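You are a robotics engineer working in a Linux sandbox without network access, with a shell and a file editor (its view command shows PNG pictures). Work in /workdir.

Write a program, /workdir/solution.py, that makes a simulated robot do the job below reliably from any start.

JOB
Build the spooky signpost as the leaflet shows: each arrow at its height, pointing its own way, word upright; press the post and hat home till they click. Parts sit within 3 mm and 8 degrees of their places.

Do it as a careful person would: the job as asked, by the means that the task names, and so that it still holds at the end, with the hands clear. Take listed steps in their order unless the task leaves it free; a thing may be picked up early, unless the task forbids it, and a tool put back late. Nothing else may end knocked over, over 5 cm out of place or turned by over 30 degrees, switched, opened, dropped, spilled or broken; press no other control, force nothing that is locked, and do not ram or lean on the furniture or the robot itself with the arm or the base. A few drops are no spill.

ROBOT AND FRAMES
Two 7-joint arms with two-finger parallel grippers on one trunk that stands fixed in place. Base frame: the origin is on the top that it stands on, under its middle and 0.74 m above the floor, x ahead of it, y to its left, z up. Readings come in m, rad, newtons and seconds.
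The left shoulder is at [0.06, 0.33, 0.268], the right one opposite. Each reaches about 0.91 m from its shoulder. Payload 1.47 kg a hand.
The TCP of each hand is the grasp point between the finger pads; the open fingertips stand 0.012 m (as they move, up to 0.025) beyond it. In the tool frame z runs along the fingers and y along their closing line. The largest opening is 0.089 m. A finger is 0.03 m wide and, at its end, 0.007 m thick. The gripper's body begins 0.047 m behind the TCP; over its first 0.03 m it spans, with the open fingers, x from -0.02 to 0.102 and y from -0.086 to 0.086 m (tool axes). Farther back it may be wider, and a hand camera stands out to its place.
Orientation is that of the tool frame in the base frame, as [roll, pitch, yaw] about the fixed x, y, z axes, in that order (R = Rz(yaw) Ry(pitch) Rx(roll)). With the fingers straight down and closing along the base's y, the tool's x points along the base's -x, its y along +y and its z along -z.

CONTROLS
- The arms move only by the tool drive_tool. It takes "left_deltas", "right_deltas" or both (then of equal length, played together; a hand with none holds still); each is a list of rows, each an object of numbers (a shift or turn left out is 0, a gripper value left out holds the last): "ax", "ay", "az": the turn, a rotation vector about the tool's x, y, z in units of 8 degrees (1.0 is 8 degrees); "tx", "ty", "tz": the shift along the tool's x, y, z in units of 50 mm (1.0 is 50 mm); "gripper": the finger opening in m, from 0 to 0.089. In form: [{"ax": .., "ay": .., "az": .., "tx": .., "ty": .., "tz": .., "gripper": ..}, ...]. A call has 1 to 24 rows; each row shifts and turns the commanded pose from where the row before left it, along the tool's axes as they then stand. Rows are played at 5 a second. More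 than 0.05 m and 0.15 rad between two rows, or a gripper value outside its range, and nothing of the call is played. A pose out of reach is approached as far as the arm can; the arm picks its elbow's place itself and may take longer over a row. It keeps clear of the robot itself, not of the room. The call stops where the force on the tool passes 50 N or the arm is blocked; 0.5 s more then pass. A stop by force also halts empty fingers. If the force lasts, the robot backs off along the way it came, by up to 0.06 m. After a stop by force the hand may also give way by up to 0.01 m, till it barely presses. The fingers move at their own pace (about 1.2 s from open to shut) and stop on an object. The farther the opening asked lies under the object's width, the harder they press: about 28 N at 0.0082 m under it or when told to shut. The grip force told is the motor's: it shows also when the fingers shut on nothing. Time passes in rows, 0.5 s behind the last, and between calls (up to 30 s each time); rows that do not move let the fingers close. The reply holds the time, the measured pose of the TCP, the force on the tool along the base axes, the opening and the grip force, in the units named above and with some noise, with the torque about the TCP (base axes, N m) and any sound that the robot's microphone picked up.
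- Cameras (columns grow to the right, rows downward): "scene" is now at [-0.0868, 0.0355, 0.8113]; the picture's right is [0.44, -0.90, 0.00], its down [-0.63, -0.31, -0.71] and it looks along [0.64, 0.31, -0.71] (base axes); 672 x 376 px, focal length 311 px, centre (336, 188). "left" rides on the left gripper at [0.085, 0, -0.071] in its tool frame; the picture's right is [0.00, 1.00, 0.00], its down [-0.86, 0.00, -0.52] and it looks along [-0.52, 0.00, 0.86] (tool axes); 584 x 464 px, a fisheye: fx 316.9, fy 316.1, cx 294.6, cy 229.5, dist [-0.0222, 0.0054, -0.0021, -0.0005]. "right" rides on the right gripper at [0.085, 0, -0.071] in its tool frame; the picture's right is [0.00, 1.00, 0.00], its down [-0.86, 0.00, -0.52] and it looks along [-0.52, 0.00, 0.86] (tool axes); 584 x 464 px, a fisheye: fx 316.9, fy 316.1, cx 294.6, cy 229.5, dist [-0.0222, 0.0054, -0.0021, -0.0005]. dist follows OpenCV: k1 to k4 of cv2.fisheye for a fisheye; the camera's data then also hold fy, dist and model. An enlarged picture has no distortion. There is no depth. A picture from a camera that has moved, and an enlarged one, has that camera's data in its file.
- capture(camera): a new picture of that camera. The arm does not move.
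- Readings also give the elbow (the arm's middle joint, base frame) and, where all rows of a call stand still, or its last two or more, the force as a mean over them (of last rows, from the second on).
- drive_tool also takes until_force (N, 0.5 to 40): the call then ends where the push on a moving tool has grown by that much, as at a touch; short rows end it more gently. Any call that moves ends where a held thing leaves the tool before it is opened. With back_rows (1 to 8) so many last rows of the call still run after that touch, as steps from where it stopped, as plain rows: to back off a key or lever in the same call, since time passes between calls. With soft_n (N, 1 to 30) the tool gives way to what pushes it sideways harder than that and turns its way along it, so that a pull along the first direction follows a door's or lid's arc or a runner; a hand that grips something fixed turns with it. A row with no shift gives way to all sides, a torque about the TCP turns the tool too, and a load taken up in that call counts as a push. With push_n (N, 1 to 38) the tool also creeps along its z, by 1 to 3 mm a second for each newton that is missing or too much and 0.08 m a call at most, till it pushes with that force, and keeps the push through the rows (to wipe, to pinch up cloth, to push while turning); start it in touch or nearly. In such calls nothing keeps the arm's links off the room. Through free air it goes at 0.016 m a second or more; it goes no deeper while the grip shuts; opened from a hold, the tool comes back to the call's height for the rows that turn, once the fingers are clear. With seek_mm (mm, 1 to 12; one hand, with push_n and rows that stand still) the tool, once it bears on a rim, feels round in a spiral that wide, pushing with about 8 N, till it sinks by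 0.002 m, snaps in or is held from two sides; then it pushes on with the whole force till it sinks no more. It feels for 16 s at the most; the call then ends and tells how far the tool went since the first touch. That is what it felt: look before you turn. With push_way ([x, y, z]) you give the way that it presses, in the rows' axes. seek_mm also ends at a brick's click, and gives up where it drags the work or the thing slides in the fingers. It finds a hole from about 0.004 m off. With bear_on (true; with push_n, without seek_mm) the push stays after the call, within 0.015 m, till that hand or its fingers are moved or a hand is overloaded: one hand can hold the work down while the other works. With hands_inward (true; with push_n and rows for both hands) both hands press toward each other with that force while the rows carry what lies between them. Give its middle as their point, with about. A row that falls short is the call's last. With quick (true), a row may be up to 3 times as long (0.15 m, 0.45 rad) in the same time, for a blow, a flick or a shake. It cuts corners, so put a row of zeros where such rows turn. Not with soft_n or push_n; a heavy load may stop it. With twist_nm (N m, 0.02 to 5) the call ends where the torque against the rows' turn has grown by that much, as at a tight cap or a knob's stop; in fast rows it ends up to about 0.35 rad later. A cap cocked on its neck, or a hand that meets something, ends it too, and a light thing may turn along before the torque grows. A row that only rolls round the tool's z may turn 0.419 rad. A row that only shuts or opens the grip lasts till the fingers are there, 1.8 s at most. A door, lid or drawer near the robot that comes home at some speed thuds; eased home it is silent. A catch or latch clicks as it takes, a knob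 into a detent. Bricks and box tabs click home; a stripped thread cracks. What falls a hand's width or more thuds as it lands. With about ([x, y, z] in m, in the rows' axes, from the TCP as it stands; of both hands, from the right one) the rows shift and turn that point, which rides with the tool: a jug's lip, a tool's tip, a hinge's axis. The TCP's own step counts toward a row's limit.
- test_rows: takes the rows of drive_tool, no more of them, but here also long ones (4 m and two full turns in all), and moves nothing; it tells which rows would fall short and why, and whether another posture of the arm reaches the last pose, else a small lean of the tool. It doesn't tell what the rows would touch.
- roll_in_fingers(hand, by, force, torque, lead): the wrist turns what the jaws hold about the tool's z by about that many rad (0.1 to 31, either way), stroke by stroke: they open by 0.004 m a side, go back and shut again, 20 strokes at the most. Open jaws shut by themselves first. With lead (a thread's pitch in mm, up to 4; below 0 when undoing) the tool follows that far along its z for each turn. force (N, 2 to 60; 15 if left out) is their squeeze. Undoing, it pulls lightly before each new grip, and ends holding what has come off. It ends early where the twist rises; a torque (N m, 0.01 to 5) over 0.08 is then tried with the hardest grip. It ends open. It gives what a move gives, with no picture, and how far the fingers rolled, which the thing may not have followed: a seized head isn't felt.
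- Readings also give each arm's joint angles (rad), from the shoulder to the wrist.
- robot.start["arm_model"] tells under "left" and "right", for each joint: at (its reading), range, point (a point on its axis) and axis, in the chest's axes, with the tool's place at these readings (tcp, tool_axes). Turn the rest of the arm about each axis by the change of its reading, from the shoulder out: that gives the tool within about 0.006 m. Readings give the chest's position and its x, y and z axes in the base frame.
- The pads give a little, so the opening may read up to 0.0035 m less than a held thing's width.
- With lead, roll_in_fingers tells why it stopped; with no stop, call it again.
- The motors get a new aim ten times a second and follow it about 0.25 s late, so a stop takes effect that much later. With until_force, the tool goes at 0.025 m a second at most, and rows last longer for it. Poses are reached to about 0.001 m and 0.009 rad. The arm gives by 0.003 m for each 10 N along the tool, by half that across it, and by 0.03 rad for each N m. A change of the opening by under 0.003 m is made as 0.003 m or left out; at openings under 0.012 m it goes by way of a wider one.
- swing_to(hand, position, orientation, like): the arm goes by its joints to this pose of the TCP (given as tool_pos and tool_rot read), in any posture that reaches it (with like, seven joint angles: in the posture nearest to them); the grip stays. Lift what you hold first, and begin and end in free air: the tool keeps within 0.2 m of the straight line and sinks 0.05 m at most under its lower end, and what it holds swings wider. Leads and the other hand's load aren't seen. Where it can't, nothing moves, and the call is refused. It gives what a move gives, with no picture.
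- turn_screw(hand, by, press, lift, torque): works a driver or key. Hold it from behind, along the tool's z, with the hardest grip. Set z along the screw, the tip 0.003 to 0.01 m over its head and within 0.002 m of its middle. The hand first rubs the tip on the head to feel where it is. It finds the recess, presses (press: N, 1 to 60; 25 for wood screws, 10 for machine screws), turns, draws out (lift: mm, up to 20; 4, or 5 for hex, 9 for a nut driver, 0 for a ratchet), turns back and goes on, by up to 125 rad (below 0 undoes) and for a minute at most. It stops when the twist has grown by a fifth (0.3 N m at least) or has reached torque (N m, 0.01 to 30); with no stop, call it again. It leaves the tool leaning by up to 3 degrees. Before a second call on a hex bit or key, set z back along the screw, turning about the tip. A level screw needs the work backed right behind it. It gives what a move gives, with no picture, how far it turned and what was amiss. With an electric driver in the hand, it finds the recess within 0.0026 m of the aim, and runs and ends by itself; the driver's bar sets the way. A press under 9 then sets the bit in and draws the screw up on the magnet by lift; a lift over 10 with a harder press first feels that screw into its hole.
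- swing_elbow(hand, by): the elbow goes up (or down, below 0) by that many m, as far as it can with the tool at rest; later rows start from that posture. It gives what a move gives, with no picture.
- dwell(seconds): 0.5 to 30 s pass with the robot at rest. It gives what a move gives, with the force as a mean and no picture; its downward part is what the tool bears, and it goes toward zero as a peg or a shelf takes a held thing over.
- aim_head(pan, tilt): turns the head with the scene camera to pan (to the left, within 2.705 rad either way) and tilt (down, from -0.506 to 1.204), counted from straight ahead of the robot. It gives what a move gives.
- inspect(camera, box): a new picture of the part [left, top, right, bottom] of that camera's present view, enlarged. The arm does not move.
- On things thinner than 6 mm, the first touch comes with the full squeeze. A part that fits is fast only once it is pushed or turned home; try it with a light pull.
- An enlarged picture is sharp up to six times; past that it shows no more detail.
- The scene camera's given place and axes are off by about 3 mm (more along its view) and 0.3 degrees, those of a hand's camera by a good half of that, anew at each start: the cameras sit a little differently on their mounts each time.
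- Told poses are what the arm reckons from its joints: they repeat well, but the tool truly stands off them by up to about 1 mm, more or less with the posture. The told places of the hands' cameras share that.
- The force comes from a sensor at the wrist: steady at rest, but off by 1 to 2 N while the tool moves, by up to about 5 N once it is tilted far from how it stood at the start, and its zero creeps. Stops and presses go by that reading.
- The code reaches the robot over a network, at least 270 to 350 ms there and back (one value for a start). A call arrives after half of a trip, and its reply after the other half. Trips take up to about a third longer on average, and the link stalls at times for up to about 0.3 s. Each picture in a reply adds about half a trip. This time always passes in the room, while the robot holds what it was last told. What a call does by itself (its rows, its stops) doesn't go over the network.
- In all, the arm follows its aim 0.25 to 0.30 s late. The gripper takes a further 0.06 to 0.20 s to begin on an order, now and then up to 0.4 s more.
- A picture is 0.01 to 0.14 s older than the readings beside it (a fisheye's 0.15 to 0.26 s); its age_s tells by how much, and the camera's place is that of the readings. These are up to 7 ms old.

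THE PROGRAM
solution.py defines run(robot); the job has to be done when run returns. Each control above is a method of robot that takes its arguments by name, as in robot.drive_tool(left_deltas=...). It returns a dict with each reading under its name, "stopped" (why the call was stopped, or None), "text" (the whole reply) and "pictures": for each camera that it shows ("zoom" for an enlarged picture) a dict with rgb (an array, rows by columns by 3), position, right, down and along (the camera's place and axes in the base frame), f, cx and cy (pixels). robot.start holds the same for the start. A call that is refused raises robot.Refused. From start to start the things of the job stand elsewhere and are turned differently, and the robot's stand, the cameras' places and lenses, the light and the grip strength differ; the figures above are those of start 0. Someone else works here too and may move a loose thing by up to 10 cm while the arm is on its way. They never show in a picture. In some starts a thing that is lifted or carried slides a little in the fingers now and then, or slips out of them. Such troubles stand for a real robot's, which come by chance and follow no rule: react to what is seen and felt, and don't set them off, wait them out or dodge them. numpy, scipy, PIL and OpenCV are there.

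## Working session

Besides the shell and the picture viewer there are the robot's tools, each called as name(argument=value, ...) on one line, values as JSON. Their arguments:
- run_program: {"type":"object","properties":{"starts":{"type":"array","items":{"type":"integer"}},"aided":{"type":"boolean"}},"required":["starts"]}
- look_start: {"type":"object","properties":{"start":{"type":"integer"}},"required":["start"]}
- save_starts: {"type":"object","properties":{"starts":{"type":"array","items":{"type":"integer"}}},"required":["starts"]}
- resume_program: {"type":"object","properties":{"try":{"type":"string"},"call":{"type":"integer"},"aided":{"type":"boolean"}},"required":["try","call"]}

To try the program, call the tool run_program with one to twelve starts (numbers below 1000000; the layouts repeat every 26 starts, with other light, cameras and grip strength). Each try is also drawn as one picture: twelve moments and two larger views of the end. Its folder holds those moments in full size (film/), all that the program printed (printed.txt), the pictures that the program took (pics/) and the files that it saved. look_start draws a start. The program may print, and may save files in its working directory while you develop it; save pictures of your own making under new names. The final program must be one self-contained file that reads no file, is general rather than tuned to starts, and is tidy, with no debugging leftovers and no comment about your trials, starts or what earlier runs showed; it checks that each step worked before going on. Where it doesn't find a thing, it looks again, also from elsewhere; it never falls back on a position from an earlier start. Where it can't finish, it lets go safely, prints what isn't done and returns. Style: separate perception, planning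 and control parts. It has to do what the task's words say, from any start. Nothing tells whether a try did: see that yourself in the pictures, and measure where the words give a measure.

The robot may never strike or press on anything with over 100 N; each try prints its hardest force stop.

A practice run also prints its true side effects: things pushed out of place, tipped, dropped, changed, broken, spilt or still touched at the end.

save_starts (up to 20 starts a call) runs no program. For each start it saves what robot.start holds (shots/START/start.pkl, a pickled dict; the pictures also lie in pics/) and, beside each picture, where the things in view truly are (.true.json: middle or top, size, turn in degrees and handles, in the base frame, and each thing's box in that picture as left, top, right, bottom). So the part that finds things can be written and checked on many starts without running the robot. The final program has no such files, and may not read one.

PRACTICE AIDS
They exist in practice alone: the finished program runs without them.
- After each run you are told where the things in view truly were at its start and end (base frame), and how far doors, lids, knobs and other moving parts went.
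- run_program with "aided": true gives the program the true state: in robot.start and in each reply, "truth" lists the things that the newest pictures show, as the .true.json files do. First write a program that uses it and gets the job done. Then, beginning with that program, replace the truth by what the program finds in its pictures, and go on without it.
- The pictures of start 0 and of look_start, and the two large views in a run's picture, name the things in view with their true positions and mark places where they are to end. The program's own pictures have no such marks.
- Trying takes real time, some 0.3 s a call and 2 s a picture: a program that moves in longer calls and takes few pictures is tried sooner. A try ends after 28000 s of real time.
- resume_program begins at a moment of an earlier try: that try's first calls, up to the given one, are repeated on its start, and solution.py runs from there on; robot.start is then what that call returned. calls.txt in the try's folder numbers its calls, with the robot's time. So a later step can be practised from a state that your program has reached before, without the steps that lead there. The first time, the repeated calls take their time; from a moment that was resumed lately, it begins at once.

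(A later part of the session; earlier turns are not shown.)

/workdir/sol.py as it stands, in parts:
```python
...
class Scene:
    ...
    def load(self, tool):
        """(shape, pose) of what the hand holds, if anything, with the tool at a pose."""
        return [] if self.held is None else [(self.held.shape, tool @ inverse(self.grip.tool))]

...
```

```bash
cd /workdir && cat src/80_job.py
```

```text
# ========================================================================================= the job

LOOKOUTS = ((0.47, 0.35, 0.46), (0.53, 0.38, 0.46), (0.44, 0.27, 0.46), (0.45, 0.45, 0.46))
OUTLOOKS = ((0, -0.07), (0.15, -0.08), (-0.17, -0.1), (-0.05, 0.09), (-0.05, -0.17), (-0.3, 0.1))
PARKING = np.array([0.36, -0.36, 0.33])
ATTEMPTS = 16


class Scout:
    """Takes the hand's camera to where it sees what is asked for and keeps the scene up to date."""

    def __init__(self, hand, scene):
        self.hand, self.scene = hand, scene

    def go(self, tool):
        """Takes the hand to a pose through free air, minding the elbow on the way."""
        hand, space = self.hand, Space(self.scene)
        path = space.route(hand.tool, tool, hand.opening)
        while path:
            if space.free_gap(hand.tool, hand.opening) > 15 * MM:
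                hand.tuck_elbow()
            count = int(np.clip((hand.wall_gap() - 0.02) / 0.012, 2, 12))
            hand.follow(path[:count])
            path = path[count:]

    def zoom(self, points, border=0.0):
        picture = self.hand.zoom(points, border)
        picture.load = self.scene.load(picture.tool)
        return picture

    def view(self, points, slant, range_, border, without=None, **wishes):
        """An enlarged picture of these points from a good viewpoint."""
        middle = (points.min(0) + points.max(0)) / 2
        self.go(Space(self.scene, without).viewpoint(middle, slant, range_, self.hand.tool, self.hand.opening, **wishes))
        return self.zoom(points, border)

    def find_kit(self):
        """Finds the mat, what lies on it and how the camera and the fingers sit on the hand."""
        scene, hand = self.scene, self.hand
        for eye in LOOKOUTS:
            tool = downward((0, 0, 0), 110 * DEG) @ pose(turn=Y * 15 * DEG)
            self.go(raised(hand.tool, 0.33))
            self.go(shifted(tool, eye - apply(tool, CAMERA_AT)))
            board = find_board(hand.capture())
            if board.score > 0.72:
                break
        else:
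            raise Hopeless('the kit is not to be seen')
        scene.board = level(board.pose, 0)
        scene.post.pose = scene.board @ HOLDER
        self.search(lambda: scene.base is not None and self.calibrate_camera(), 'the base')
        hand.set_opening(20 * MM)
        hand.correct_fingers(finger_offset(hand.zoom(apply(hand.tool, [(0.016, 0, 0)]), 32 * MM)))
        hand.set_opening(WIDE_OPEN)
        self.survey(OUTLOOKS[0])

    def calibrate_camera(self):
        """Looks at the base from all sides; tells whether the pictures agree."""
        scene, hand = self.scene, self.hand
        pictures = [self.view(apply(scene.base, BASE.cloud), 22 * DEG, 0.2, 8 * MM, heading=heading * DEG)
                    for heading in (-110, -20, 70, 140)]
        error, base = calibrate(pictures, scene.base, scene.others())
        if base.score < 0.4:
            scene.base = None
            return False
        hand.mount_error = error
        ways = [level(base.pose, MAT_TOP) @ turn for turn in tipped(0, 180, axis=Z)]
        scene.base = max(ways, key=lambda way: agreement(pictures, PEG, way, scene.others()))
        return True

    def search(self, found, name, first=0):
        """Surveys the table from one place after the other till found() holds."""
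        for outlook in np.roll(OUTLOOKS, -first, 0):
            try:
                self.survey(outlook)
                if found():
                    return
            except Slipped:
                raise
            except Trouble as trouble:
                print(f'Looking for {name}: {trouble}.')
        raise Hopeless(f'{name} is not to be seen')

    def survey(self, outlook):
        """Looks down on the table round a spot of the mat and notes where the base and the loose parts are."""
        scene, hand, spot = self.scene, self.hand, np.r_[outlook, 0]
        heading = math.atan2(-scene.board[1, 1], -scene.board[0, 1])
        self.go(Space(scene).viewpoint(apply(scene.board, spot), 8 * DEG, 0.42, hand.tool, hand.opening, heading=heading))
        corners = np.array([(-0.11, -0.11, 0), (0.11, -0.11, 0), (0.11, 0.11, 0), (-0.11, 0.11, 0)])
        pictures = [hand.capture()] + [self.zoom(apply(scene.board, spot + (u, v, 0) + corners))
                                       for u in (-0.2, 0, 0.2) for v in (0.1, -0.1)]
        survey = Survey(from_above(pictures, scene.board, spot[:2] - (0.33, 0.21), spot[:2] + (0.33, 0.21)), scene)
        survey.note_board()
        survey.note_signpost()
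        survey.note_loose_parts()

    def look_closely(self, part):
        """A picture that confirms how a loose part lies; it is searched for if it is not where it was."""
        used = []
        for _ in range(4):
            if part.pose is None:
                self.search(lambda: part.pose is not None, 'it', first=max(0, part.misses - 1))
            points = apply(part.pose, part.shape.cloud)
            picture = self.view(points, 35 * DEG, 0.12 + 0.85 * np.max(part.shape.high - part.shape.low), 12 * MM, part,
                                subject=points[::len(points) // 40], face=part.word and part.pose[:3, 1], used=used)
            used.append(self.hand.tool)
            fit = locate_loose(picture, self.scene, part)
            if fit.score < 0.62:
                part.pose, part.misses = None, part.misses + 1
                continue
            part.pose = fit.pose
            lead = word_lead(picture, part.word, part.pose) if part.word else 1
            if abs(lead) > 0.08:
                part.pose = part.pose if lead > 0 else flipped(part.pose)
                return picture
        raise Trouble('it is not seen well enough')

    def look_again(self, part, earlier):
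        """Refines a part's pose with a new picture."""
        picture = self.zoom(apply(part.pose, part.shape.cloud), 12 * MM)
        part.pose = locate_again(earlier, picture, part.shape, part.pose, self.scene.things(part))
        if part.pose is None:
            raise Trouble('it is no longer where it was')

    def look_at_load(self):
        """Measures how the held part sits in the fingers; gives its pose if it is seen well."""
        hand, scene = self.hand, self.scene
        hand.drive([{}])
        if hand.opening < scene.grip.width - 4 * MM:
            raise Slipped('it is no longer in the fingers')
        shape, expected = scene.load(np.eye(4))[0]
        for border in (10 * MM, 35 * MM):
            fit = locate_held(hand.zoom(apply(hand.tool @ expected, shape.cloud), border), shape, expected, scene.things())
            if fit.score > SURE:
                scene.grip = Grip(inverse(fit.pose), hand.opening)
                return hand.tool @ fit.pose
        return None

    def look_at_mouth(self, part):
        """Corrects the signpost's place by the spot that a held part goes to; tells whether it was seen."""
        scene = self.scene
        mouth = apply(scene.goal(part), Z * part.entry)
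        size = 25 * MM if part.on_post else 60 * MM
        picture = self.zoom(mouth + np.array([-Z, Z * 0.2]) * size * part.on_post, size)
        fit = locate(picture, Group(scene.signpost(), mouth), [np.eye(4)], 8 * MM, SHIFTED, scene.others())
        if fit.score < SURE:
            return False
        scene.move_signpost(fit.pose)
        if part.on_post:
            fit = refine([picture], POST, scene.post.pose, SHIFTED * (1, 1, 1, 1, 1, 0.01), scene.things(scene.post),
                         spans=(3.5, 2.2, 1.5, 1.5))
            if fit.score > SURE:
                scene.move_signpost(fit.pose @ inverse(scene.post.pose))
        return True

    def look_at_signpost(self, part, used=()):
        """Corrects the signpost's place from the side; it is searched for if it is not where it was."""
        scene = self.scene
        for _ in range(3):
            subject = apply(scene.goal(part), part.shape.cloud)
            points = np.concatenate([apply(scene.base, BASE.cloud), [apply(scene.base, Z * (POST_TOP + 0.03))]])
            picture = self.view(points, 55 * DEG, 0.3, 5 * MM, part, subject=subject[::len(subject) // 40], used=used)
            group = Group(scene.signpost(), apply(scene.base, Z * 0.06))
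            fit = locate(picture, group, [np.eye(4)], 15 * MM, FLAT, scene.others())
            if fit.score > 0.45:
                scene.move_signpost(level(fit.pose, 0))
                return picture
            used = [*used, self.hand.tool]
            self.survey(OUTLOOKS[0])
        raise Trouble('the signpost is not seen well enough')

    def look_at_seat(self, part):
        """The part's pose if it is seen on its seat or on the way down to it."""
        scene, used = self.scene, []
        for _ in range(2):
            whole = self.look_at_signpost(part, used)
            goal, others = scene.goal(part), scene.things(part)
            close = self.zoom(apply(goal, part.shape.cloud), 12 * MM)
            fit = locate(close, part.shape, [goal @ spin for spin in seen_spins(part.kind)], 0, THREADED, others)
            if fit.score < 0.6:
                guesses = [shifted(goal, Z * height) for height in np.arange(2 * MM, part.entry + 5 * MM, 2 * MM)]
                fit = best_fit([fit, locate(whole, part.shape, guesses, 2 * MM, THREADED, others)])
            if fit.score > SURE:
                return fit.pose
            used.append(self.hand.tool)
        return None


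class Job:
    """Fetches, fits and checks the parts in the leaflet's order."""

    def __init__(self, robot):
        self.robot, self.scene = robot, Scene()
        self.hand = Hand(robot, 'left')
        self.scout = Scout(self.hand, self.scene)

    def build(self):
        scene, step = self.scene, 'the kit'
        try:
            self.park_right_arm()
            self.hand.set_opening(WIDE_OPEN)
            self.scout.find_kit()
            for part in [*scene.parts, scene.pumpkin]:
                step = f'the {part.name}'
                self.complete(part)
        except (Trouble, self.robot.Refused) as trouble:
            print(f'Giving up on {step}: {trouble}.')
        self.leave()
        missing = [part.name for part in scene.parts if not part.done]
        print('Not done: ' + ', '.join(missing) + '.' if missing else 'The signpost is built.')

    def park_right_arm(self):
        right = Hand(self.robot, 'right')
        up = shifted(right.tool, Z * max(0, PARKING[2] - right.height))
        stops = [*np.linspace(right.tool[:3, 3], up[:3, 3], 6), *np.linspace(up[:3, 3], PARKING, 18)]
        right.travel([shifted(up, stop - up[:3, 3]) for stop in stops])

    def complete(self, part):
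        """Brings a part onto its seat, or makes sure that it still is there, trying anew when a step fails."""
        scene = self.scene
        perhaps_home, to_seat, part.done, self.hand.clicked = part.done, True, False, False
        for _ in range(ATTEMPTS):
            try:
                if scene.held is None:
                    self.clear_hand()
                    if perhaps_home and self.check(part):
                        return
                    perhaps_home = False
                    to_seat = self.grasp(part)
                perhaps_home = True
                perhaps_home = self.fit(part, to_seat)
            except Hopeless:
                raise
            except Trouble as trouble:
                print(f'The {part.name}: {trouble}.')
                if isinstance(trouble, Slipped):
                    scene.held = part.pose = None
        raise Hopeless('too many attempts have failed')

    def clear_hand(self):
        """Draws the empty hand away from the things and opens it wide."""
        path = way_out(Space(self.scene), self.hand.tool, self.hand.opening)
        if path:
            self.hand.follow(path)
        self.hand.set_opening(WIDE_OPEN)

    def check(self, part):
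        """Looks whether the part is home."""
        part.pose = self.scout.look_at_seat(part)
        if part.pose is not None:
            goal = self.scene.goal(part)
            offset, turn = distance(part.pose, goal), part.kind.turn_apart(part.pose, goal)
            part.done = offset < 2.5 * MM and turn < 6 * DEG and self.hand.clicked >= part.clicks
        return part.done

    def drag(self, part):
        """Drags a part away from where it cannot be gripped."""
        hand = self.hand
        start, shift = plan_drag(self.scene, part)
        hand.set_opening(0)
        self.scout.go(backed(start, HOVER))
        hand.settle(backed(start, HOVER))
        if hand.feel(start[:3, 2] * HOVER, 5 * MM) and not hand.feel(-Z * 8 * MM, MM, 2):
            hand.feel(shift, 5 * MM, 10)
            moved = apply(part.pose, part.shape.middle) + (hand.tool - start)[:3, 3]
            part.pose = self.scene.resting(part.shape, part.pose, moved)
        hand.move(backed(shifted(hand.tool, Z * 4 * MM), HOVER))

    def approach(self, part):
        """Finds a part and takes the hand to where it can reach for it; gives the pick."""
        scene = self.scene
        earlier = self.scout.look_closely(part)
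        pick = choose_pick(scene, part) if part.fumbles < 3 else None
        if pick is None:
            part.fumbles = 0
            self.drag(part)
            raise Trouble('it could not be gripped where it lay')
        part.fumbles += 1
        if Space(scene).free_gap(backed(pick.tool, HOVER), WIDE_OPEN) < 15 * MM:
            self.hand.set_opening(pick.opening)
        self.scout.go(backed(pick.tool, HOVER))
        self.scout.look_again(part, earlier)
        pick = choose_pick(scene, part, near=pick.tool)
        if pick is None:
            raise Trouble('there is no room to grip it')
        return pick

    def grasp(self, part):
        """Finds a part and grips it; tells whether the grip is meant for its seat."""
        hand, scene, pick = self.hand, self.scene, self.approach(part)
        hand.set_opening(pick.opening)
        self.scout.go(backed(pick.tool, HOVER))
        hand.settle(backed(pick.tool, HOVER))
        reached = hand.feel(pick.tool[:3, 2] * (HOVER - 2 * MM), 5 * MM)
        if reached:
            hand.settle(pick.tool)
            hand.set_opening(pick.grip.width - 9 * MM)
        if not reached or abs(hand.opening - pick.grip.width) > 3.5 * MM:
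            hand.set_opening(pick.opening)
            hand.move(backed(pick.tool, HOVER))
            raise Trouble('the fingers did not get hold of it' if reached else 'something is in the way of the fingers')
        missed = apply(inverse(pick.tool), hand.tool[:3, 3]) * (1, 0, 1)
        scene.held, scene.grip = part, Grip(pick.grip.tool @ pose(missed), hand.opening)
        part.taken_from, part.misses, part.fumbles = [*part.taken_from, part.pose], 0, 0
        return pick.final

    def fit(self, part, to_seat):
        """Takes the gripped part to its seat and tells so, or puts it down where it can be gripped better."""
        hand, scene = self.hand, self.scene
        if part.pose is not None and part.clicks and distance(part.pose, scene.goal(part)) < part.entry - 3 * MM:
            hand.tare()
            hand.press()
            self.let_go(scene.goal(part))
            return True
        if part.pose is not None:
            up, away = lifted(hand.tool, scene.lift(part))
            part.pose = None
            hand.follow(sweep(hand.tool, up, 10 * MM) + sweep(up, away, 15 * MM))
        seen = self.scout.look_at_load() is not None
        for attempt in range(10):
            place = plan_delivery(scene, to_seat=to_seat and seen and attempt < 7)
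            self.scout.go(standoff(scene, place))
            planned = place.part @ scene.grip.tool
            seen = self.scout.look_at_load() is not None
            if place.target.final and not (seen and self.aim_at_seat(place)):
                continue
            goal = place.part @ scene.grip.tool
            if distance(goal, planned) < 4 * MM and np.linalg.norm(turn_between(goal, planned)) < 3 * DEG and self.lower(place):
                self.let_go(shifted(place.part, Z * place.slide))
                return place.target.final
        raise Trouble('it could not be put down')

    def aim_at_seat(self, place):
        """Corrects a place by what is seen of the signpost; tells whether it was about where it should be."""
        scene, before = self.scene, self.scene.base
        if not self.scout.look_at_mouth(scene.held):
            self.scout.look_at_signpost(scene.held)
            return False
        place.part = scene.base @ inverse(before) @ place.part
        return True

    def lower(self, place):
        """Lowers the held part, pressing it home if it is one that clicks; tells whether it can be let go."""
        hand, part, goal, entry = self.hand, self.scene.held, place.part @ self.scene.grip.tool, place.target.entry
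        start = shifted(goal, Z * (entry + 14 * MM))
        hand.move(start)
        hand.settle(shifted(goal, Z * (entry + 4 * MM)))
        hand.tare()
        mouth, end, depth = goal[2, 3] + entry, goal[2, 3] + place.slide, min(10 * MM, entry / 2)
        free = hand.ease_down(max(end, mouth - 12 * MM), 4 * MM)
        if not free and place.target.final and hand.height > mouth - depth:
            free = hand.peck() and hand.ease_down(max(end, mouth - 12 * MM), 4 * MM)
        if free:
            hand.ease_down(end, 25 * MM)
        if not place.target.final:
            return True
        if not hand.clicked and not self.has_entered(place, depth):
            hand.move(shifted(hand.tool, Z * (start[2, 3] - hand.height)), 5 * MM)
            return False
        if part.clicks:
            hand.press()
        return True

    def has_entered(self, place, depth):
        """Looks whether the held part is in line with its seat and at least so deep in."""
        seen = self.scout.look_at_load()
        held = self.scene.load(self.hand.tool)[0][1] if seen is None else seen
        offset = apply(inverse(place.part), held[:3, 3])
        return np.linalg.norm(offset[:2]) < 4.5 * MM and offset[2] < place.target.entry - depth

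    def let_go(self, place):
        scene = self.scene
        self.hand.set_opening(released(scene.grip.width))
        scene.held.pose, scene.held = place, None

    def leave(self):
        """Puts down what is still held and takes the hand up and away."""
        hand, scene = self.hand, self.scene
        try:
            if scene.held is not None:
                with contextlib.suppress(Trouble):
                    self.scout.go(standoff(scene, plan_delivery(scene, to_seat=False)))
                with contextlib.suppress(Slipped):
                    hand.feel(-Z * hand.height, 5 * MM)
                self.let_go(None)
            if scene.board is not None:
                self.clear_hand()
                self.scout.go(raised(hand.tool, 0.3))
        except (Trouble, self.robot.Refused) as trouble:
            print(f'The hand could not be taken away: {trouble}.')


def run(robot):
    Job(robot).build()
```

```bash
cd /workdir && sed -n 108,200p src/20_kit.py; cat dev_log.py dev_drop.py cfg.py off.py t_way.py lg.sh
```

```text
@dataclass
class Word:
    """What both faces of an arrow say, its size in millimetres and whether it is darker than the arrow."""
    text: str
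    width: float
    height: float
    dark: bool


@dataclass(eq=False)
class Part:
    """A part of the kit.

    seat        where it is to end, in the frame of the base
    entry       how far above its seat it first meets what it goes on or into
    pose        where it was last seen
    taken_from  the poses in which it has been picked up
    misses      how often it has not been where it was looked for since then
    fumbles     how often the hand has reached for it since then
    """
    name: str
    kind: Kind
    colour: str
    seat: np.ndarray
    entry: float
    clicks: bool = False
    word: Word = None
    pose: np.ndarray = None
    taken_from: list = field(default_factory=list)
    misses: int = 0
    fumbles: int = 0
    done: bool = False

    @property
    def shape(self):
        return self.kind.shape

    @property
    def on_post(self):
        return self.seat[2, 3] > BASE_TOP


POST_FOOT, POST_TOP = 8 * MM, 186 * MM


def leaflet_steps():
    """The parts in the leaflet's order. The base's x runs to the right of its name, its y away from it."""
    def on_post(name, kind, colour, height, pointing=0, **more):
        return Part(name, kind, colour, pose(Z * height * MM, Z * pointing * DEG), POST_TOP - height * MM, **more)

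    return [Part('post', POSTS, 'brown', pose(Z * POST_FOOT), 14 * MM, clicks=True),
            Part('pumpkin', PUMPKINS, 'white', pose(np.array([38, -24, 22]) * MM), 7 * MM),
            on_post('green arrow', ARROWS, 'green', 66, pointing=180, word=Word('BOG', 36, 11.5, dark=False)),
            on_post('first ring', RINGS, 'tan', 86),
            on_post('purple arrow', ARROWS, 'purple', 96, pointing=-90, word=Word('CAVE', 44, 11.5, dark=False)),
            on_post('second ring', RINGS, 'tan', 116),
            on_post('orange arrow', ARROWS, 'orange', 126, pointing=0, word=Word('BROOMS', 47, 8, dark=True)),
            on_post('third ring', RINGS, 'tan', 146),
            on_post('yellow arrow', ARROWS, 'yellow', 156, pointing=90, word=Word('MOON', 46.5, 10.5, dark=True)),
            on_post('hat', HATS, 'black', 177, clicks=True)]


class Scene:
    """What is known of the things on the table, of the part that is held and of the grip on it."""

    def __init__(self):
        self.board = self.mat_tone = self.base = self.held = self.grip = None
        self.parts = leaflet_steps()
        self.post, self.pumpkin = self.parts[:2]

    def things(self, without=None):
        """(shape, pose) of everything whose place is known."""
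        known = [(BOARD_FITTINGS, self.board), (BASE, self.base)] + [(p.shape, p.pose) for p in self.parts if p is not without]
        return [(shape, place) for shape, place in known if place is not None]

    def others(self):
        """The same without the signpost."""
        return [(BOARD_FITTINGS, self.board)] + [(p.shape, p.pose) for p in self.parts if not p.done and p.pose is not None]

    def load(self, tool):
        """(shape, pose) of what the hand holds, if anything, with the tool at a pose."""
        return [] if self.held is None else [(self.held.shape, tool @ inverse(self.grip.tool))]

    def goal(self, part):
        """Where the part is to end; what goes onto the post follows the post."""
        if part.on_post:
            return self.post.pose @ shifted(part.seat, -Z * POST_FOOT)
        return self.base @ part.seat

    def lift(self, part):
        """How far a part has to go straight up to come free of the holder or of the way to its seat."""


# ---- development hooks (not part of the final program)
import pickle as _pk, time as _time, traceback as _tb, os as _os
np.set_printoptions(precision=1, suppress=True, linewidth=200)
_S = dict(call=0, pic=0, t=0.0, truth={}, job=None)
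_log = open('log.txt', 'w')
def _say(*a):
    print('%6.1f c%d' % (_S['t'], _S['call']), *a, file=_log, flush=True)
def _show(T, ref=None):
    A = T if ref is None else inverse(ref) @ T
    return '%s ypr%s' % (A[:3, 3] * 1000, Rotation.from_matrix(A[:3, :3]).as_euler('ZYX', degrees=True))
class _Robot:
    def __init__(s, r): s._r = r; s.start = r.start; s.Refused = r.Refused
    def __getattr__(s, name):
        f = getattr(s._r, name)
        def g(**k):
            r = f(**k); _S['call'] += 1; _S['t'] = r.get('time', _S['t']) or _S['t']
            if r.get('truth'): _S['truth'] = r['truth']
            if name == 'drive_tool':
                o = {a: b for a, b in k.items() if 'deltas' not in a}; rows = k.get('left_deltas') or k.get('right_deltas')
                if 'push_n' in o or r['stopped'] or r.get('heard') or 0 <= rows[0].get('gripper', 1) < 0.02:
                    _say('  drive', len(rows), {a: (np.round(b, 2).tolist()) for a, b in o.items()}, 'pos', np.array(r['left_tool_pos']) * 1000, 'F', np.array(r['left_force']), 'w %.1f' % (r['left_grip_width'] * 1000), 'STOP ' + r['stopped'].split(': ', 1)[-1][:50] if r['stopped'] else '', 'HEARD %s' % r['heard'] if r.get('heard') else '')
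                    if 'push_n' in o: _say('    ', [l for l in r['text'].split('\n') if not l.startswith(('left_', 'right_', 'chest', 'head', 'time'))][:4])
            if name in ('drive_tool', 'swing_to') and _S['job']:
                q = np.array(r['left_joint angles']); e = np.array(r['left_elbow']); P = Posture(tool_pose(r, 'left'))
                v = wall_gap(e, unit(np.cross(e - SHOULDER, P.wrist - SHOULDER))); _S['v'] = min(_S.get('v', 1), v); _S['sw'] = _S.get('sw', 0) + (name == 'swing_to')
                if v < 0.02 or abs(q[6]) > 3 or q[5] < 0.25 or abs(q[2]) > 1: _say('  ', name, 'q', np.round(q, 2).tolist(), 'wall %.3f' % v, 'aside %.0f' % ((e - P.elbow) @ P.left * 1000), r['stopped'] or '', 'off', (tool_pose(r, 'left') - _S['job'].hand.aim)[:3, 3] * 1000)
            return r
        return g
def _wrap(owner, name, after=None, before=None):
    f = getattr(owner, name) if owner else globals()[name]
    def g(*a, **k):
        if before: before(*a, **k)
        t = _time.process_time()
        try: r = f(*a, **k)
        except Exception as e:
            _say(name, 'raised', repr(e)); raise
        if after: _say(name, after(r, *a, **k), '(%.1fs)' % (_time.process_time() - t))
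        return r
    if owner: setattr(owner, name, g)
    else: globals()[name] = g
def _keep(r, hand, *shot):
    _S['pic'] += 1; r.number = _S['pic']; j = _S['job']
    if j is not None:
        sc = j.scene; _os.makedirs('pk', exist_ok=True)
        _pk.dump(dict(jpg=cv2.imencode('.jpg', r.rgb[:, :, ::-1], [1, 97, cv2.IMWRITE_JPEG_SAMPLING_FACTOR, cv2.IMWRITE_JPEG_SAMPLING_FACTOR_444])[1], camera=r.camera, lens=r.lens, tool=r.tool, opening=r.opening, board=sc.board, base=sc.base, tone=sc.mat_tone,
                      parts=[(p.pose, p.done) for p in sc.parts], grip=None if sc.held is None else (sc.grip.tool, sc.grip.width), held=None if sc.held is None else sc.parts.index(sc.held), truth=_S['truth'], call=_S['call']), open('pk/%03d.pkl' % _S['pic'], 'wb'))
    return '#%d' % _S['pic']
_NAMES = {id(ARROW): 'arrow sign', id(RING): 'spacer ring', id(HAT): 'witch hat', id(PUMPKIN): 'ghost pumpkin', id(POST): 'square post', id(BASE): 'signpost base'}
def _err(shape, place):
    c = apply(place, shape.middle); t = [t for t in _S['truth'] if t['name'] == _NAMES.get(id(shape))]
    if not t: return ''
    t = min(t, key=lambda t: np.linalg.norm(c - t['centre']))
    return 'ERR%s tilt %.1f/%.1f' % ((c - t['centre']) * 1000, angle(place[:3, 2], Z) / DEG, t.get('tilt', -1))
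def _fit(r, *a, **k):
    shape = next((s for s in a if isinstance(s, Shape)), None) or next((p.shape for p in a if isinstance(p, Part)), None)
    if isinstance(shape, Group): return 'group %.2f shift%s turn %.2f' % (r.score, (apply(r.pose, shape.middle) - shape.middle) * 1000, turn_between(np.eye(4), r.pose)[2] / DEG)
    return '%.2f %s %s' % (r.score, _show(r.pose), _err(shape, r.pose) if shape else '')
_wrap(Hand, 'picture', _keep)
_wrap(None, 'find_board', _fit)
_wrap(None, 'calibrate', lambda r, *a: 'mount %s base %.2f %s' % (_show(r[0]), r[1].score, _err(BASE, r[1].pose)))
_wrap(None, 'locate_loose', _fit)
_wrap(None, 'locate_held', lambda r, p, s, e, *o: '%.2f change %s %s' % (r.score, _show(r.pose, e), _err(s, p.tool @ r.pose)))
_wrap(None, 'choose_pick', lambda r, sc, p, *a, **k: r and 'w%.0f open %.0f tilt %.0f cost %.1f inpart %s' % (r.grip.width * 1000, r.opening * 1000, tilt(r.tool) / DEG, r.grip.cost, _show(r.grip.tool)))
_wrap(None, 'plan_delivery', lambda r, sc, **k: 'final %s slide %.0f tilt %.0f' % (r.target.final, r.slide * 1000, tilt(r.part @ sc.grip.tool) / DEG))
_wrap(None, 'plan_drag', lambda r, sc, p: '%s tilt %.0f shift %s' % (_show(r[0]), tilt(r[0]) / DEG, r[1] * 1000))
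_wrap(Survey, 'note_board', lambda r, s: _show(s.scene.board, s.scene.base if s.scene.base is not None else np.eye(4)))
_wrap(Survey, 'find', lambda r, s, kind, col, *a: col + ' ' + ' '.join('%.2f%s' % (f.score, apply(f.pose, kind.shape.middle) * 1000) for f in r))
_wrap(Scout, 'look_at_mouth', lambda r, s, p: '%s post %s' % (r, _err(POST, s.scene.post.pose) if p.on_post else _err(BASE, s.scene.base)))
_wrap(Scout, 'look_again', lambda r, s, p, e: '%s %s' % (_show(p.pose), _err(p.shape, p.pose)))
_wrap(Scout, 'look_at_seat', lambda r, s, p: 'None' if r is None else _show(r, s.scene.goal(p)) + _err(p.shape, r))
_wrap(Job, 'complete', before=lambda s, p: _say('=====', p.name))
_wrap(Job, 'lower', lambda r, s, pl: '%s at %s slide %.0f' % (r, (s.hand.tool - pl.part @ s.scene.grip.tool)[:3, 3] * 1000, pl.slide * 1000), lambda s, pl: _S.update(goal=pl.part @ s.scene.grip.tool))
_wrap(Hand, 'peck', lambda r, h: '%s at %s' % (r, (h.tool - _S['goal'])[:3, 3] * 1000))
_wrap(None, 'word_lead', lambda r, *a: '%.2f' % r)
_wrap(None, 'finger_offset', lambda r, *a: '%.2f' % (r * 1000))
_wrap(Space, 'route', lambda r, s, a, b, o: 'n %d load %d top %.0f rises at %.0f from end' % (len(r), len(s.load), max(t[2, 3] for t in r) * 1000, next((np.linalg.norm((t - b)[:2, 3]) * 1000 for t in r if t[2, 3] > a[2, 3] + 0.04), -1)))
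_wrap(Hand, 'give_way', lambda r, h: 'at %s F %s' % ((h.tool - _S.get('goal', h.tool))[:3, 3] * 1000, r))
for _n in ('grasp', 'fit', 'check'): _wrap(Job, _n, lambda r, *a: r)
_locate = locate
def locate(picture, shape, *a, **k):
    r = _locate(picture, shape, *a, **k)
    if _tb.extract_stack()[-2].name.startswith(('look', 'note')): _say('  locate in', _tb.extract_stack()[-2].name, _fit(r, shape))
    return r
def run(robot):
    job = Job(_Robot(robot)); _S['job'] = job
    try: job.build()
    except Exception:
        _say(_tb.format_exc()); print('CRASH', _tb.format_exc()[-300:])
    _say('end; cpu %.0f, wall gap %.3f, swings %d' % (_time.process_time(), _S.get('v', 0), _S.get('sw', 0)))

# ---- fault injection: every part is dropped once on its way; post and pumpkin are aimed a little off
_rng = np.random.default_rng(SEED)
_F = dict(armed=False, dropped=set(), left=None)
_go = Scout.go
def _go2(s, tool):
    sc = s.scene
    if sc.held is not None and sc.held.name not in _F['dropped'] and sc.held.name in DROP:
        _F['dropped'].add(sc.held.name)
        path = Space(sc).route(s.hand.tool, tool, s.hand.opening)
        k = max(1, int(len(path) * _rng.uniform(*SHARE)))
        for first in range(0, k, 12):
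            s.hand.tuck_elbow(); s.hand.follow(path[first:min(k, first + 12)])
        w = sc.grip.width
        _say('INJECT drop', sc.held.name, 'at', _show(sc.load(s.hand.tool)[0][1], sc.board))
        try: s.hand.set_opening(w + 8 * MM)
        except Slipped: pass
        s.hand.set_opening(w - 9 * MM)
        raise Slipped('it slipped out of the fingers (injected)')
    return _go(s, tool)
Scout.go = _go2
_aim = Job.aim_at_seat
def _aim2(s, place):
    r = _aim(s, place)
    if r and s.scene.held.name in OFF and ('off', s.scene.held.name) not in _F['dropped']:
        _F['dropped'].add(('off', s.scene.held.name))
        d = pose(turn=Z * _rng.uniform(0, 7))[:3, 0] * OFF[s.scene.held.name] * MM
        _say('INJECT offset', d * 1000); place.part = shifted(place.part, d)
    return r
Job.aim_at_seat = _aim2
_run = run
def run(robot):
    global _rng
    _rng = np.random.default_rng(SEED + int(abs(robot.start['left_tool_pos'][0] + 3 * robot.start['right_tool_pos'][1]) * 1e5))
    _F['dropped'] |= {n for n in sorted(DROP) if _rng.random() > CHANCE}
    _run(robot)
_complete = Job.complete
def _complete2(s, part):
    if not part.done and part is not s.scene.post and np.random.default_rng(int(s.scene.board[0, 3] * 1e5) + s.scene.parts.index(part)).random() < DRAG:
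        part.fumbles = 3; _say('INJECT drag')
    return _complete(s, part)
Job.complete = _complete2

SEED = 2; SHARE = (0.1, 1.0); CHANCE = 0.6
DROP = {'post','pumpkin','green arrow','first ring','purple arrow','second ring','orange arrow','third ring','yellow arrow','hat'}
OFF = {}
DRAG = 0.15
from sol import *
import sol, json, cam as C
from mont import montage
np.set_printoptions(precision=2,suppress=True,linewidth=160)
def loadpic(png,fix=np.eye(4),hand=None):
    d=C.load(png);cam=frame(d['position'],d['right'],d['along'])
    return Picture(d['rgb'],cam@fix,{k:d[k] for k in('f','fy','cx','cy','dist') if k in d},*(hand or ()))
def draw(pic,things,gamma=0.7,others=()):
    im=(255*(pic.rgb[:,:,::-1]/255.)**gamma).astype(np.uint8).copy()
    for sh,pl in things:
        _,px,_=outline(pic,sh,pl,others,most=400)
        for p in px: cv2.circle(im,(int(round(p[0]*16)),int(round(p[1]*16))),12,(0,0,255),-1,cv2.LINE_AA,4)
    return im
def show(T,ref=np.eye(4)):
    A=inverse(ref)@T
    return '%s ypr %s'%(A[:3,3]*1000,Rotation.from_matrix(A[:3,:3]).as_euler('ZYX',degrees=True))
import pickle,glob
def data(n):
    d=pickle.load(open(sorted(glob.glob(f'runs/*_start{n}/data.pkl'))[-1],'rb'))
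    for k in('first','fingers'): d[k]=Picture(*d[k])
    for k in('tiles','cal'): d[k]=[Picture(*p) for p in d[k]]
    b=[t for t in d['truth'] if t['name']=='signpost base'][0];d['board']=pose((*b['centre'][:2],0),Z*b['yaw']*DEG)
    return d
def bgr(p): return np.ascontiguousarray((p.rgb if hasattr(p,'rgb') else p)[:,:,::-1])
def pk(run,n):
    f=glob.glob((f'runs/{run:03d}_*' if isinstance(run,int) else 'runs/%03d_start%d'%run)+f'/pk/{n:03d}.pkl')[0];d=pickle.load(open(f,'rb'))
    p=Picture(np.ascontiguousarray(cv2.imdecode(d['jpg'],1)[:,:,::-1]),d['camera'],d['lens'],d['tool'],d['opening'])
    sc=Scene();sc.board,sc.base=d['board'],d['base']
    for q,(pose_,done) in zip(sc.parts,d['parts']):q.pose,q.done=pose_,done
    if d.get('held') is not None: sc.held,sc.grip=sc.parts[d['held']],Grip(*d['grip'])
    sc.mat_tone=d.get('tone');p.scene,p.grip,p.truth,p.call=sc,d['grip'],d['truth'],d['call'];return p
def sheet(run,ns,cols=4,scale=.7,gamma=.7,out='v/a.png'):
    ims=[]
    for n in ns:
        im=draw(pk(run,n),[],gamma);im=cv2.resize(im,(600,600));cv2.putText(im,'#%d'%n,(5,25),0,.9,(0,0,255),2);ims.append(im)
    montage(ims,cols,out,scale)
from off import *
import sys,time,pickle,os
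for run,n,k in (((27,100),220,8),((27,104),114,2),((27,105),153,7)):
    p=pk(run,n);sc=p.scene;part=sc.parts[k]
    f='/tmp/pick%d.pkl'%run[1]
    if not os.path.exists(f): pickle.dump(choose_pick(sc,part),open(f,'wb'))
    pick=pickle.load(open(f,'rb'));sp=Space(sc);end=backed(pick.tool,HOVER);o=p.opening
    for name,t in (('start',p.tool),('end',end)):
        P=Posture(t);print(run,name,show(t,sc.board),'hand %.0f arm %.0f ground %.0f'%(hand_gap(t,o,sp.fewer_points)*1000,sp.arm_gap(t)*1000,sp.above_ground(t,o)*1000),P.spares(),'roll %.0f'%(P.roll/DEG))
    try: print(len(sp.route(p.tool,end,o)))
    except Trouble as e: print(e)
    for h in np.arange(0.02,0.3,0.03):
        t=raised(end,end[2,3]+h);print('   up %.0f'%(h*1000),'hand %.0f arm %.0f'%(hand_gap(t,o,sp.fewer_points)*1000,sp.arm_gap(t)*1000),'%.2f'%Posture(t).spares().min(),end='')
    print()
#!/bin/bash
# brief log: lg.sh RUN START [from-part]
grep -v "picture #\|give_way\|plan_deliv\|  locate in\|^.* route \| find [^m]\|fit True\|grasp None\|drive 1 {} pos.*w [0-9.]*  $" /workdir/runs/$(printf %03d $1)_start$2/log.txt | sed -n "/${3:-.}/,\$p" | cut -c1-${W:-150}
```

```bash
cd /workdir && sed -n 200,245p src/20_kit.py; cp -r src bak/src_ctx8_start; W=170 ./lg.sh 28 109 | head -70
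```

```text
        """How far a part has to go straight up to come free of the holder or of the way to its seat."""
        sockets = ((self.board @ HOLDER, 16 * MM), (self.goal(part), part.entry))
        return 10 * MM + max([0] + [socket[2, 3] + depth - part.pose[2, 3] for socket, depth in sockets
                                    if np.linalg.norm((part.pose - socket)[:2, 3]) < 8 * MM])

    def signpost(self):
        """(shape, pose) of the base and of what has been fitted."""
        return [(BASE, self.base)] + [(part.shape, part.pose) for part in self.parts if part.done]

    def move_signpost(self, motion):
        self.base = motion @ self.base
        for part in self.parts:
            if part.done:
                part.pose = motion @ part.pose

    def ground(self, points, border=0.0):
        """The height of the table, the mat or the base under these points."""
        height = np.zeros(np.shape(points)[:-1])
        for place, low, high, top in ((self.board, MAT_LOW, MAT_HIGH, MAT_TOP),
                                      (self.base, BASE.low[:2], BASE.high[:2], BASE_TOP)):
            if place is not None:
                local = apply(inverse(place), points)[..., :2]
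                height[np.all((local > low - border) & (local < high + border), -1)] = top
        return height

    def resting(self, shape, turn, spot):
        """The pose of a shape that lies turned like this, with its middle over a spot."""
        place = shifted(turn, np.r_[spot[:2], 0] - apply(turn, shape.middle))
        points = apply(place, shape.cloud)
        ground = self.ground(points, border=-2 * MM)
        if np.mean(ground == BASE_TOP) < 0.05:
            ground = np.minimum(ground, MAT_TOP)
        return shifted(place, Z * np.max(ground - points[:, 2]))

    def leanings(self, shape, place):
        """Poses in which a shape may lean over an edge or on another thing instead of lying like this."""
        middle, slopes = apply(place, shape.middle), (4, 8, 12) if shape is POST else (8, 17, 27, 39)
        return [self.resting(shape, turned(place, heading[:3, 0] * slope * DEG, middle), middle)
                for heading in tipped(*range(0, 360, 45), axis=Z) for slope in slopes]

    def propped_posts(self, spot):
        """Poses in which the post may lean on the leaflet with its foot near a spot."""
        foot, tilts, poses = apply(inverse(self.board), spot + Z * 4 * MM), np.arange(85) * DEG, []
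        for heading in np.arange(10, 171, 4) * DEG:
            ways = np.column_stack([np.outer(np.sin(tilts), (math.cos(heading), math.sin(heading))), np.cos(tilts)])
            tops = (foot + POST.high[2] * ways) / MM
  12.5 c6 find_board 0.87 [534.7 421.1  -0. ] ypr[44.2  0.   0. ]  (3.8s)
  24.4 c16 note_board [533.9 421.2   0. ] ypr[44.1  0.   0. ] (0.0s)
  24.4 c16 find moss 0.83[537.1 421.9  20.4] (0.3s)
  53.3 c27 calibrate mount [ 1.   0.6 -2.3] ypr[0.1 0.1 0.1] base 0.86 ERR[ 0.   0.1 -0.7] tilt 0.1/0.0 (4.2s)
  60.1 c29 finger_offset 0.95 (0.0s)
  70.0 c39 note_board [-1.  1. -6.] ypr[-0.2  0.   0. ] (0.1s)
  70.0 c39 ===== post
  84.0 c42 locate_loose 0.84 [397.6 391.1   5.9] ypr[43.9  0.2 -0. ] ERR[-0.2  0.3 -0.1] tilt 0.2/0.0 (2.4s)
  84.0 c42 choose_pick w12 open 28 tilt 0 cost 0.0 inpart [  0.    0.  166.6] ypr[180.   0. 180.] (4.0s)
  92.8 c44 look_again [397.5 391.5   4.4] ypr[44.1  0.2 -0.7] ERR[-0.9  1.5 -1.6] tilt 0.7/0.0 (0.3s)
  92.8 c44 choose_pick w12 open 28 tilt 1 cost 0.0 inpart [  0.    0.  166.6] ypr[180.   0. 180.] (0.2s)
 107.2 c52 grasp True (7.3s)
 110.5 c55 locate_held 0.91 change [-1.2 -0.3  0.7] ypr[ 0.1 -0.1 -0.1] ERR[-0.6  1.5 -1.3] tilt 0.8/0.0 (0.3s)
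 113.2 c56 INJECT drop post at [-73.3  64.2  59.4] ypr[90.5  0.5  0.5]
 116.2 c58 fit raised Slipped('it slipped out of the fingers (injected)')
 131.1 c68 look_at_seat None (1.4s)
 131.1 c68 check False (1.4s)
 136.6 c77 note_board [-0.3  2.  -6. ] ypr[-0.1  0.   0. ] (0.0s)
 146.6 c79 locate_loose 0.94 [437.5 418.2   5.9] ypr[45.1  0.5 -0.1] ERR[-0.1 -0.1 -0.1] tilt 0.5/0.0 (0.2s)
 146.6 c79 choose_pick w12 open 28 tilt 1 cost 0.0 inpart [  0.    0.  166.6] ypr[180.   0. 180.] (0.2s)
 149.2 c81 look_again [437.2 418.5   4.8] ypr[44.9  0.5 -0.4] ERR[-0.7  0.5 -1.2] tilt 0.7/0.0 (0.3s)
 149.2 c81 choose_pick w12 open 28 tilt 1 cost 0.0 inpart [  0.    0.  166.6] ypr[180.   0. 180.] (0.2s)
 164.7 c90 grasp True (5.8s)
 167.8 c93 locate_held 0.89 change [-1.2 -0.6  0.4] ypr[ 0.1  0.1 -0.2] ERR[-0.8  0.9 -0.9] tilt 1.1/1.0 (0.3s)
 173.4 c97 locate_held 0.90 change [-0.1  0.   0. ] ypr[0. 0. 0.] ERR[-0.2  1.6 -1.1] tilt 0.3/0.0 (0.3s)
 173.4 c98 look_at_mouth True post ERR[ 0.4  0.1 -0.6] tilt 0.0/0.0 (0.1s)
 196.2 c114 locate_held 0.92 change [-0.3  0.2 -0. ] ypr[0.  0.1 0.1] ERR[-0.5  1.  -0.6] tilt 0.5/0.0 (0.3s)
 212.5 c127   drive 1 {} pos [537.2 422.2 179.8] F [-3.9 -0.9 17.5] w 12.0  HEARD snap
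 216.5 c130 lower True at [ 0.4 -0.2 -0.9] slide 0 (0.4s)
 222.6 c135 look_at_seat [-0.2 -1.6 -1.7] ypr[ 0.1  0.6 -0.9]ERR[-1.2  1.9 -1.7] tilt 1.1/0.0 (0.5s)
 222.6 c135 check True (0.5s)
 222.6 c135 ===== pumpkin
 229.3 c139 locate_loose 0.97 [662.8 438.6   6.1] ypr[49.7 -0.   0. ] ERR[-0.2  0.6 -0.6] tilt 0.0/0.0 (0.3s)
 229.3 c139 choose_pick w27 open 43 tilt 10 cost 0.7 inpart [-9.6  0.  28.7] ypr[180.  10. 180.] (1.8s)
 238.2 c143 look_again [662.9 438.4   6.3] ypr[50.4  0.  -0.2] ERR[-0.1  0.4 -0.3] tilt 0.2/0.0 (0.3s)
 238.2 c143 choose_pick w27 open 43 tilt 10 cost 0.7 inpart [-9.6  0.  28.7] ypr[180.  10. 180.] (0.7s)
 253.0 c151 grasp True (3.6s)
 256.3 c154 locate_held 0.95 change [-0.3 -0.1 -0.1] ypr[-0.  -0.1 -0.2] ERR[-0.2  1.3  0.2] tilt 0.8/0.0 (0.3s)
 261.1 c157 locate_held 0.93 change [-0. -0.  0.] ypr[-0.  -0.1 -0.1] ERR[0.3 0.9 0.5] tilt 0.1/1.0 (0.3s)
 261.1 c158 look_at_mouth True post ERR[-0.7  0.6 -0.6] tilt 0.0/0.0 (0.1s)
 281.1 c173 locate_held 0.92 change [-0. -0.  0.] ypr[-0. -0. -0.] ERR[0.2 0.6 0.3] tilt 0.1/0.0 (0.3s)
 281.1 c173 lower True at [-0.   0.8  0.9] slide 0 (0.4s)
 292.6 c180 look_at_seat [-0.   0.   0.3] ypr[-0.5  0.4 -0.7]ERR[ 0.4 -0.4 -0.3] tilt 0.8/0.0 (0.6s)
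 292.6 c180 check True (0.6s)
 292.6 c180 INJECT drag
 292.6 c180 ===== green arrow
 300.2 c184 locate_loose 0.94 [413.7 246.1   6.3] ypr[64.1  0.3  0.1] ERR[-0.5  0.6  0.1] tilt 0.3/0.0 (0.2s)
 300.2 c184 word_lead 0.23 (0.0s)
 300.2 c184 plan_drag [425.1 251.6  54.7] ypr[  0.  20. 180.] tilt 20 shift [23.5 -8.6  0. ] (2.5s)
 316.2 c191   drive 8 {'until_force': 2} pos [425.6 252.2  52.6] F [0.3 0.1 0.3] w 0.0 STOP the force on the tool changed by as much as was as 
 319.6 c193 grasp raised Trouble('it could not be gripped where it lay')
 323.5 c196 locate_loose 0.96 [413.9 246.    6.1] ypr[63.8 -0.1  0.5] ERR[-0.1  0.4  0.1] tilt 0.5/0.0 (1.9s)
 323.5 c196 word_lead 0.23 (0.0s)
 323.5 c196 choose_pick w5 open 21 tilt 1 cost 1.3 inpart [46.   0.  26.1] ypr[180.   0. 180.] (13.3s)
 344.7 c199 look_again [413.9 245.9   6.1] ypr[63.9  0.1  0.5] ERR[-0.1  0.4  0.1] tilt 0.5/0.0 (0.3s)
 344.7 c199 choose_pick w5 open 21 tilt 0 cost 1.3 inpart [46.   0.  26.1] ypr[180.   0. 180.] (0.2s)
 357.5 c206 grasp True (16.0s)
 360.7 c209 locate_held 0.88 change [-1.  -0.1  0.2] ypr[ 0.1  0.1 -0.2] ERR[ 0.1  1.  -0.3] tilt 0.1/0.0 (0.3s)
 365.0 c210 INJECT drop green arrow at [-149.8  -43.9   61.1] ypr[96.3  0.5 -0.3]
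 367.5 c212 fit raised Slipped('it slipped out of the fingers (injected)')
 381.2 c221 look_at_seat None (1.8s)
 381.2 c221 check False (1.8s)
 389.1 c231 note_board [-0.2  0.6 -6. ] ypr[-0.2 -0.   0. ] (0.0s)
 402.2 c233 locate_loose 0.95 [449.6 291.6   6.2] ypr[141.4   0.1  -0.2] ERR[0.1 0.8 0.2] tilt 0.2/0.0 (0.2s)
 402.2 c233 word_lead 0.22 (0.0s)
 402.2 c233 choose_pick w24 open 40 tilt 30 cost 1.2 inpart [-11.2   0.   29.4] ypr[180.  30. 180.] (0.3s)
 406.4 c235 look_again [449.6 291.8   5.9] ypr[141.5  -0.2  -0. ] ERR[ 0.1  0.9 -0. ] tilt 0.2/0.0 (0.3s)
 406.4 c235 choose_pick w24 open 40 tilt 30 cost 1.4 inpart [-11.8   0.   30.4] ypr[180.  30. 180.] (0.3s)
 420.2 c243 grasp True (7.7s)
 423.4 c246 locate_held 0.83 change [ 0.  -0.1 -0.1] ypr[0.1 0.  0.1] ERR[-0.7  1.6  0.2] tilt 0.6/1.0 (0.2s)
```

```bash
cd /workdir && cat > t_tmp.py <<'E'
import pickle,glob,numpy as np
for d in sorted(glob.glob('runs/02[2-8]_start*')):
    fs=sorted(glob.glob(d+'/pk/*.pkl'))
    if not fs: continue
    out=None
    for f in fs[::-1][:30]:
        t=pickle.load(open(f,'rb'))['truth']
        p=[x for x in t if x['name']=='square post'];b=[x for x in t if x['name']=='signpost base']
        if p and b:
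            out=(np.round((np.array(p[0]['centre'])-b[0]['centre'])*1000,1),p[0].get('tilt'),p[0].get('yaw'),b[0].get('yaw'));break
    print(d,out)
E
python3 t_tmp.py; ls runs/028_start109; grep -n "tilt" runs/028_start109/log.txt | grep look_at_mouth | cut -c1-120
```

```text
runs/024_start86 (array([ 0.,  0., 82.]), 0, 139.0, 49.0)
runs/024_start87 (array([ 0.,  0., 82.]), 0, 45.0, 45.0)
runs/024_start88 (array([ 0.,  0., 82.]), 0, 45.0, 46.0)
runs/024_start89 (array([ 0.,  0., 82.]), 0, 137.0, 47.0)
runs/024_start90 (array([ 0.,  0., 82.]), 0, 43.0, 43.0)
runs/024_start91 (array([ 0.,  0., 82.]), 0, 46.0, 46.0)
runs/025_start92 (array([ 0.,  0., 82.]), 0, 45.0, 45.0)
runs/025_start93 (array([ 0.,  0., 82.]), 0, 48.0, 48.0)
runs/025_start94 (array([ 0.,  0., 82.]), 0, 45.0, 45.0)
runs/025_start95 (array([ 0.,  0., 82.]), 0, 44.0, 44.0)
runs/025_start96 (array([ 0.,  0., 82.]), 0, 133.0, 43.0)
runs/025_start97 (array([ 0.,  0., 82.]), 0, 45.0, 45.0)
runs/026_start100 (array([-137.,  -36.,   74.]), 0, 47.0, 47.0)
runs/026_start101 (array([ 0.,  0., 82.]), 0, 139.0, 49.0)
runs/026_start102 (array([ 0.,  0., 82.]), 0, 54.0, 54.0)
runs/026_start103 (array([ 0.,  0., 82.]), 0, 46.0, 46.0)
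runs/026_start98 (array([ 0.,  0., 82.]), 0, 45.0, 45.0)
runs/026_start99 (array([ 0.,  0., 82.]), 0, 44.0, 45.0)
runs/027_start100 (array([ 0.,  0., 82.]), 0, 137.0, 47.0)
runs/027_start104 (array([ 0.,  0., 82.]), 0, 140.0, 50.0)
runs/027_start105 (array([ 0.,  0., 82.]), 0, 44.0, 44.0)
runs/027_start106 (array([ 0.,  0., 82.]), 0, 50.0, 50.0)
runs/027_start107 (array([-138.,  -29.,   74.]), 0, 44.0, 44.0)
runs/027_start108 (array([ 0.,  0., 82.]), 0, 43.0, 43.0)
runs/028_start104 (array([ 0.,  0., 82.]), 0, -40.0, 50.0)
runs/028_start105 (array([ 0.,  0., 82.]), 0, 44.0, 44.0)
runs/028_start106 (array([ 0.,  0., 82.]), 0, 50.0, 50.0)
runs/028_start107 (array([ 0.,  0., 82.]), 0, 43.0, 44.0)
runs/028_start109 (array([ 0.,  0., 82.]), 0, 45.0, 45.0)
runs/028_start110 (array([ 0.,  0., 82.]), 0, 45.0, 45.0)
calls.txt
film
film.png
log.txt
pics
pk
printed.txt
solution.py
123: 173.4 c98 look_at_mouth True post ERR[ 0.4  0.1 -0.6] tilt 0.0/0.0 (0.1s)
166: 261.1 c158 look_at_mouth True post ERR[-0.7  0.6 -0.6] tilt 0.0/0.0 (0.1s)
262: 439.0 c253 look_at_mouth True post ERR[-3.3 -3.2 -1.7] tilt 1.1/0.0 (0.2s)
313: 567.2 c330 look_at_mouth True post ERR[-1.7  0.8 -1.7] tilt 1.1/0.0 (0.2s)
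406: 744.5 c436 look_at_mouth True post ERR[-0.9  0.1 -1.7] tilt 1.1/0.0 (0.2s)
491: 916.0 c538 look_at_mouth True post ERR[ 0.5 -0.1 -1.7] tilt 1.1/0.0 (0.2s)
530: 991.4 c586 look_at_mouth True post ERR[ 2.3  2.3 -1.7] tilt 1.1/0.0 (0.2s)
568:1066.3 c635 look_at_mouth True post ERR[ 0.9 -0.3 -1.7] tilt 1.1/0.0 (0.2s)
607:1146.9 c685 look_at_mouth True post ERR[-0.7 -1.8 -1.7] tilt 1.1/0.0 (0.2s)
645:1222.8 c732 look_at_mouth True post ERR[ 0.  -0.9 -1.7] tilt 1.1/0.0 (0.2s)
683:1295.6 c777 look_at_mouth True post ERR[ 1.4  0.4 -1.7] tilt 1.1/0.0 (0.2s)
721:1367.9 c821 look_at_mouth True post ERR[-0.7 -1.  -1.7] tilt 1.1/0.0 (0.2s)
759:1445.8 c870 look_at_mouth True post ERR[-0.9 -1.5 -1.7] tilt 1.1/0.0 (0.2s)
797:1521.0 c917 look_at_mouth True post ERR[-0.5 -0.7 -1.7] tilt 1.1/0.0 (0.2s)
835:1594.6 c966 look_at_mouth True post ERR[-1.  -1.8 -1.7] tilt 1.1/0.0 (0.1s)
873:1672.3 c1014 look_at_mouth True post ERR[-0.8 -1.3 -1.7] tilt 1.1/0.0 (0.2s)
912:1755.9 c1068 look_at_mouth True post ERR[ 0.9 -0.2 -1.7] tilt 1.1/0.0 (0.2s)
950:1832.8 c1120 look_at_mouth True post ERR[ 0.7  0.7 -1.7] tilt 1.1/0.0 (0.1s)
988:1902.8 c1164 look_at_mouth True post ERR[ 0.5 -0.3 -1.7] tilt 1.1/0.0 (0.1s)
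1026:1970.0 c1208 look_at_mouth True post ERR[ 0.4  0.2 -1.7] tilt 1.1/0.0 (0.1s)
1064:2042.4 c1255 look_at_mouth True post ERR[-1.7 -2.2 -1.7] tilt 1.1/0.0 (0.1s)
1111:2136.1 c1317 look_at_mouth True post ERR[-1.1 -1.6 -1.7] tilt 1.1/0.0 (0.2s)
```

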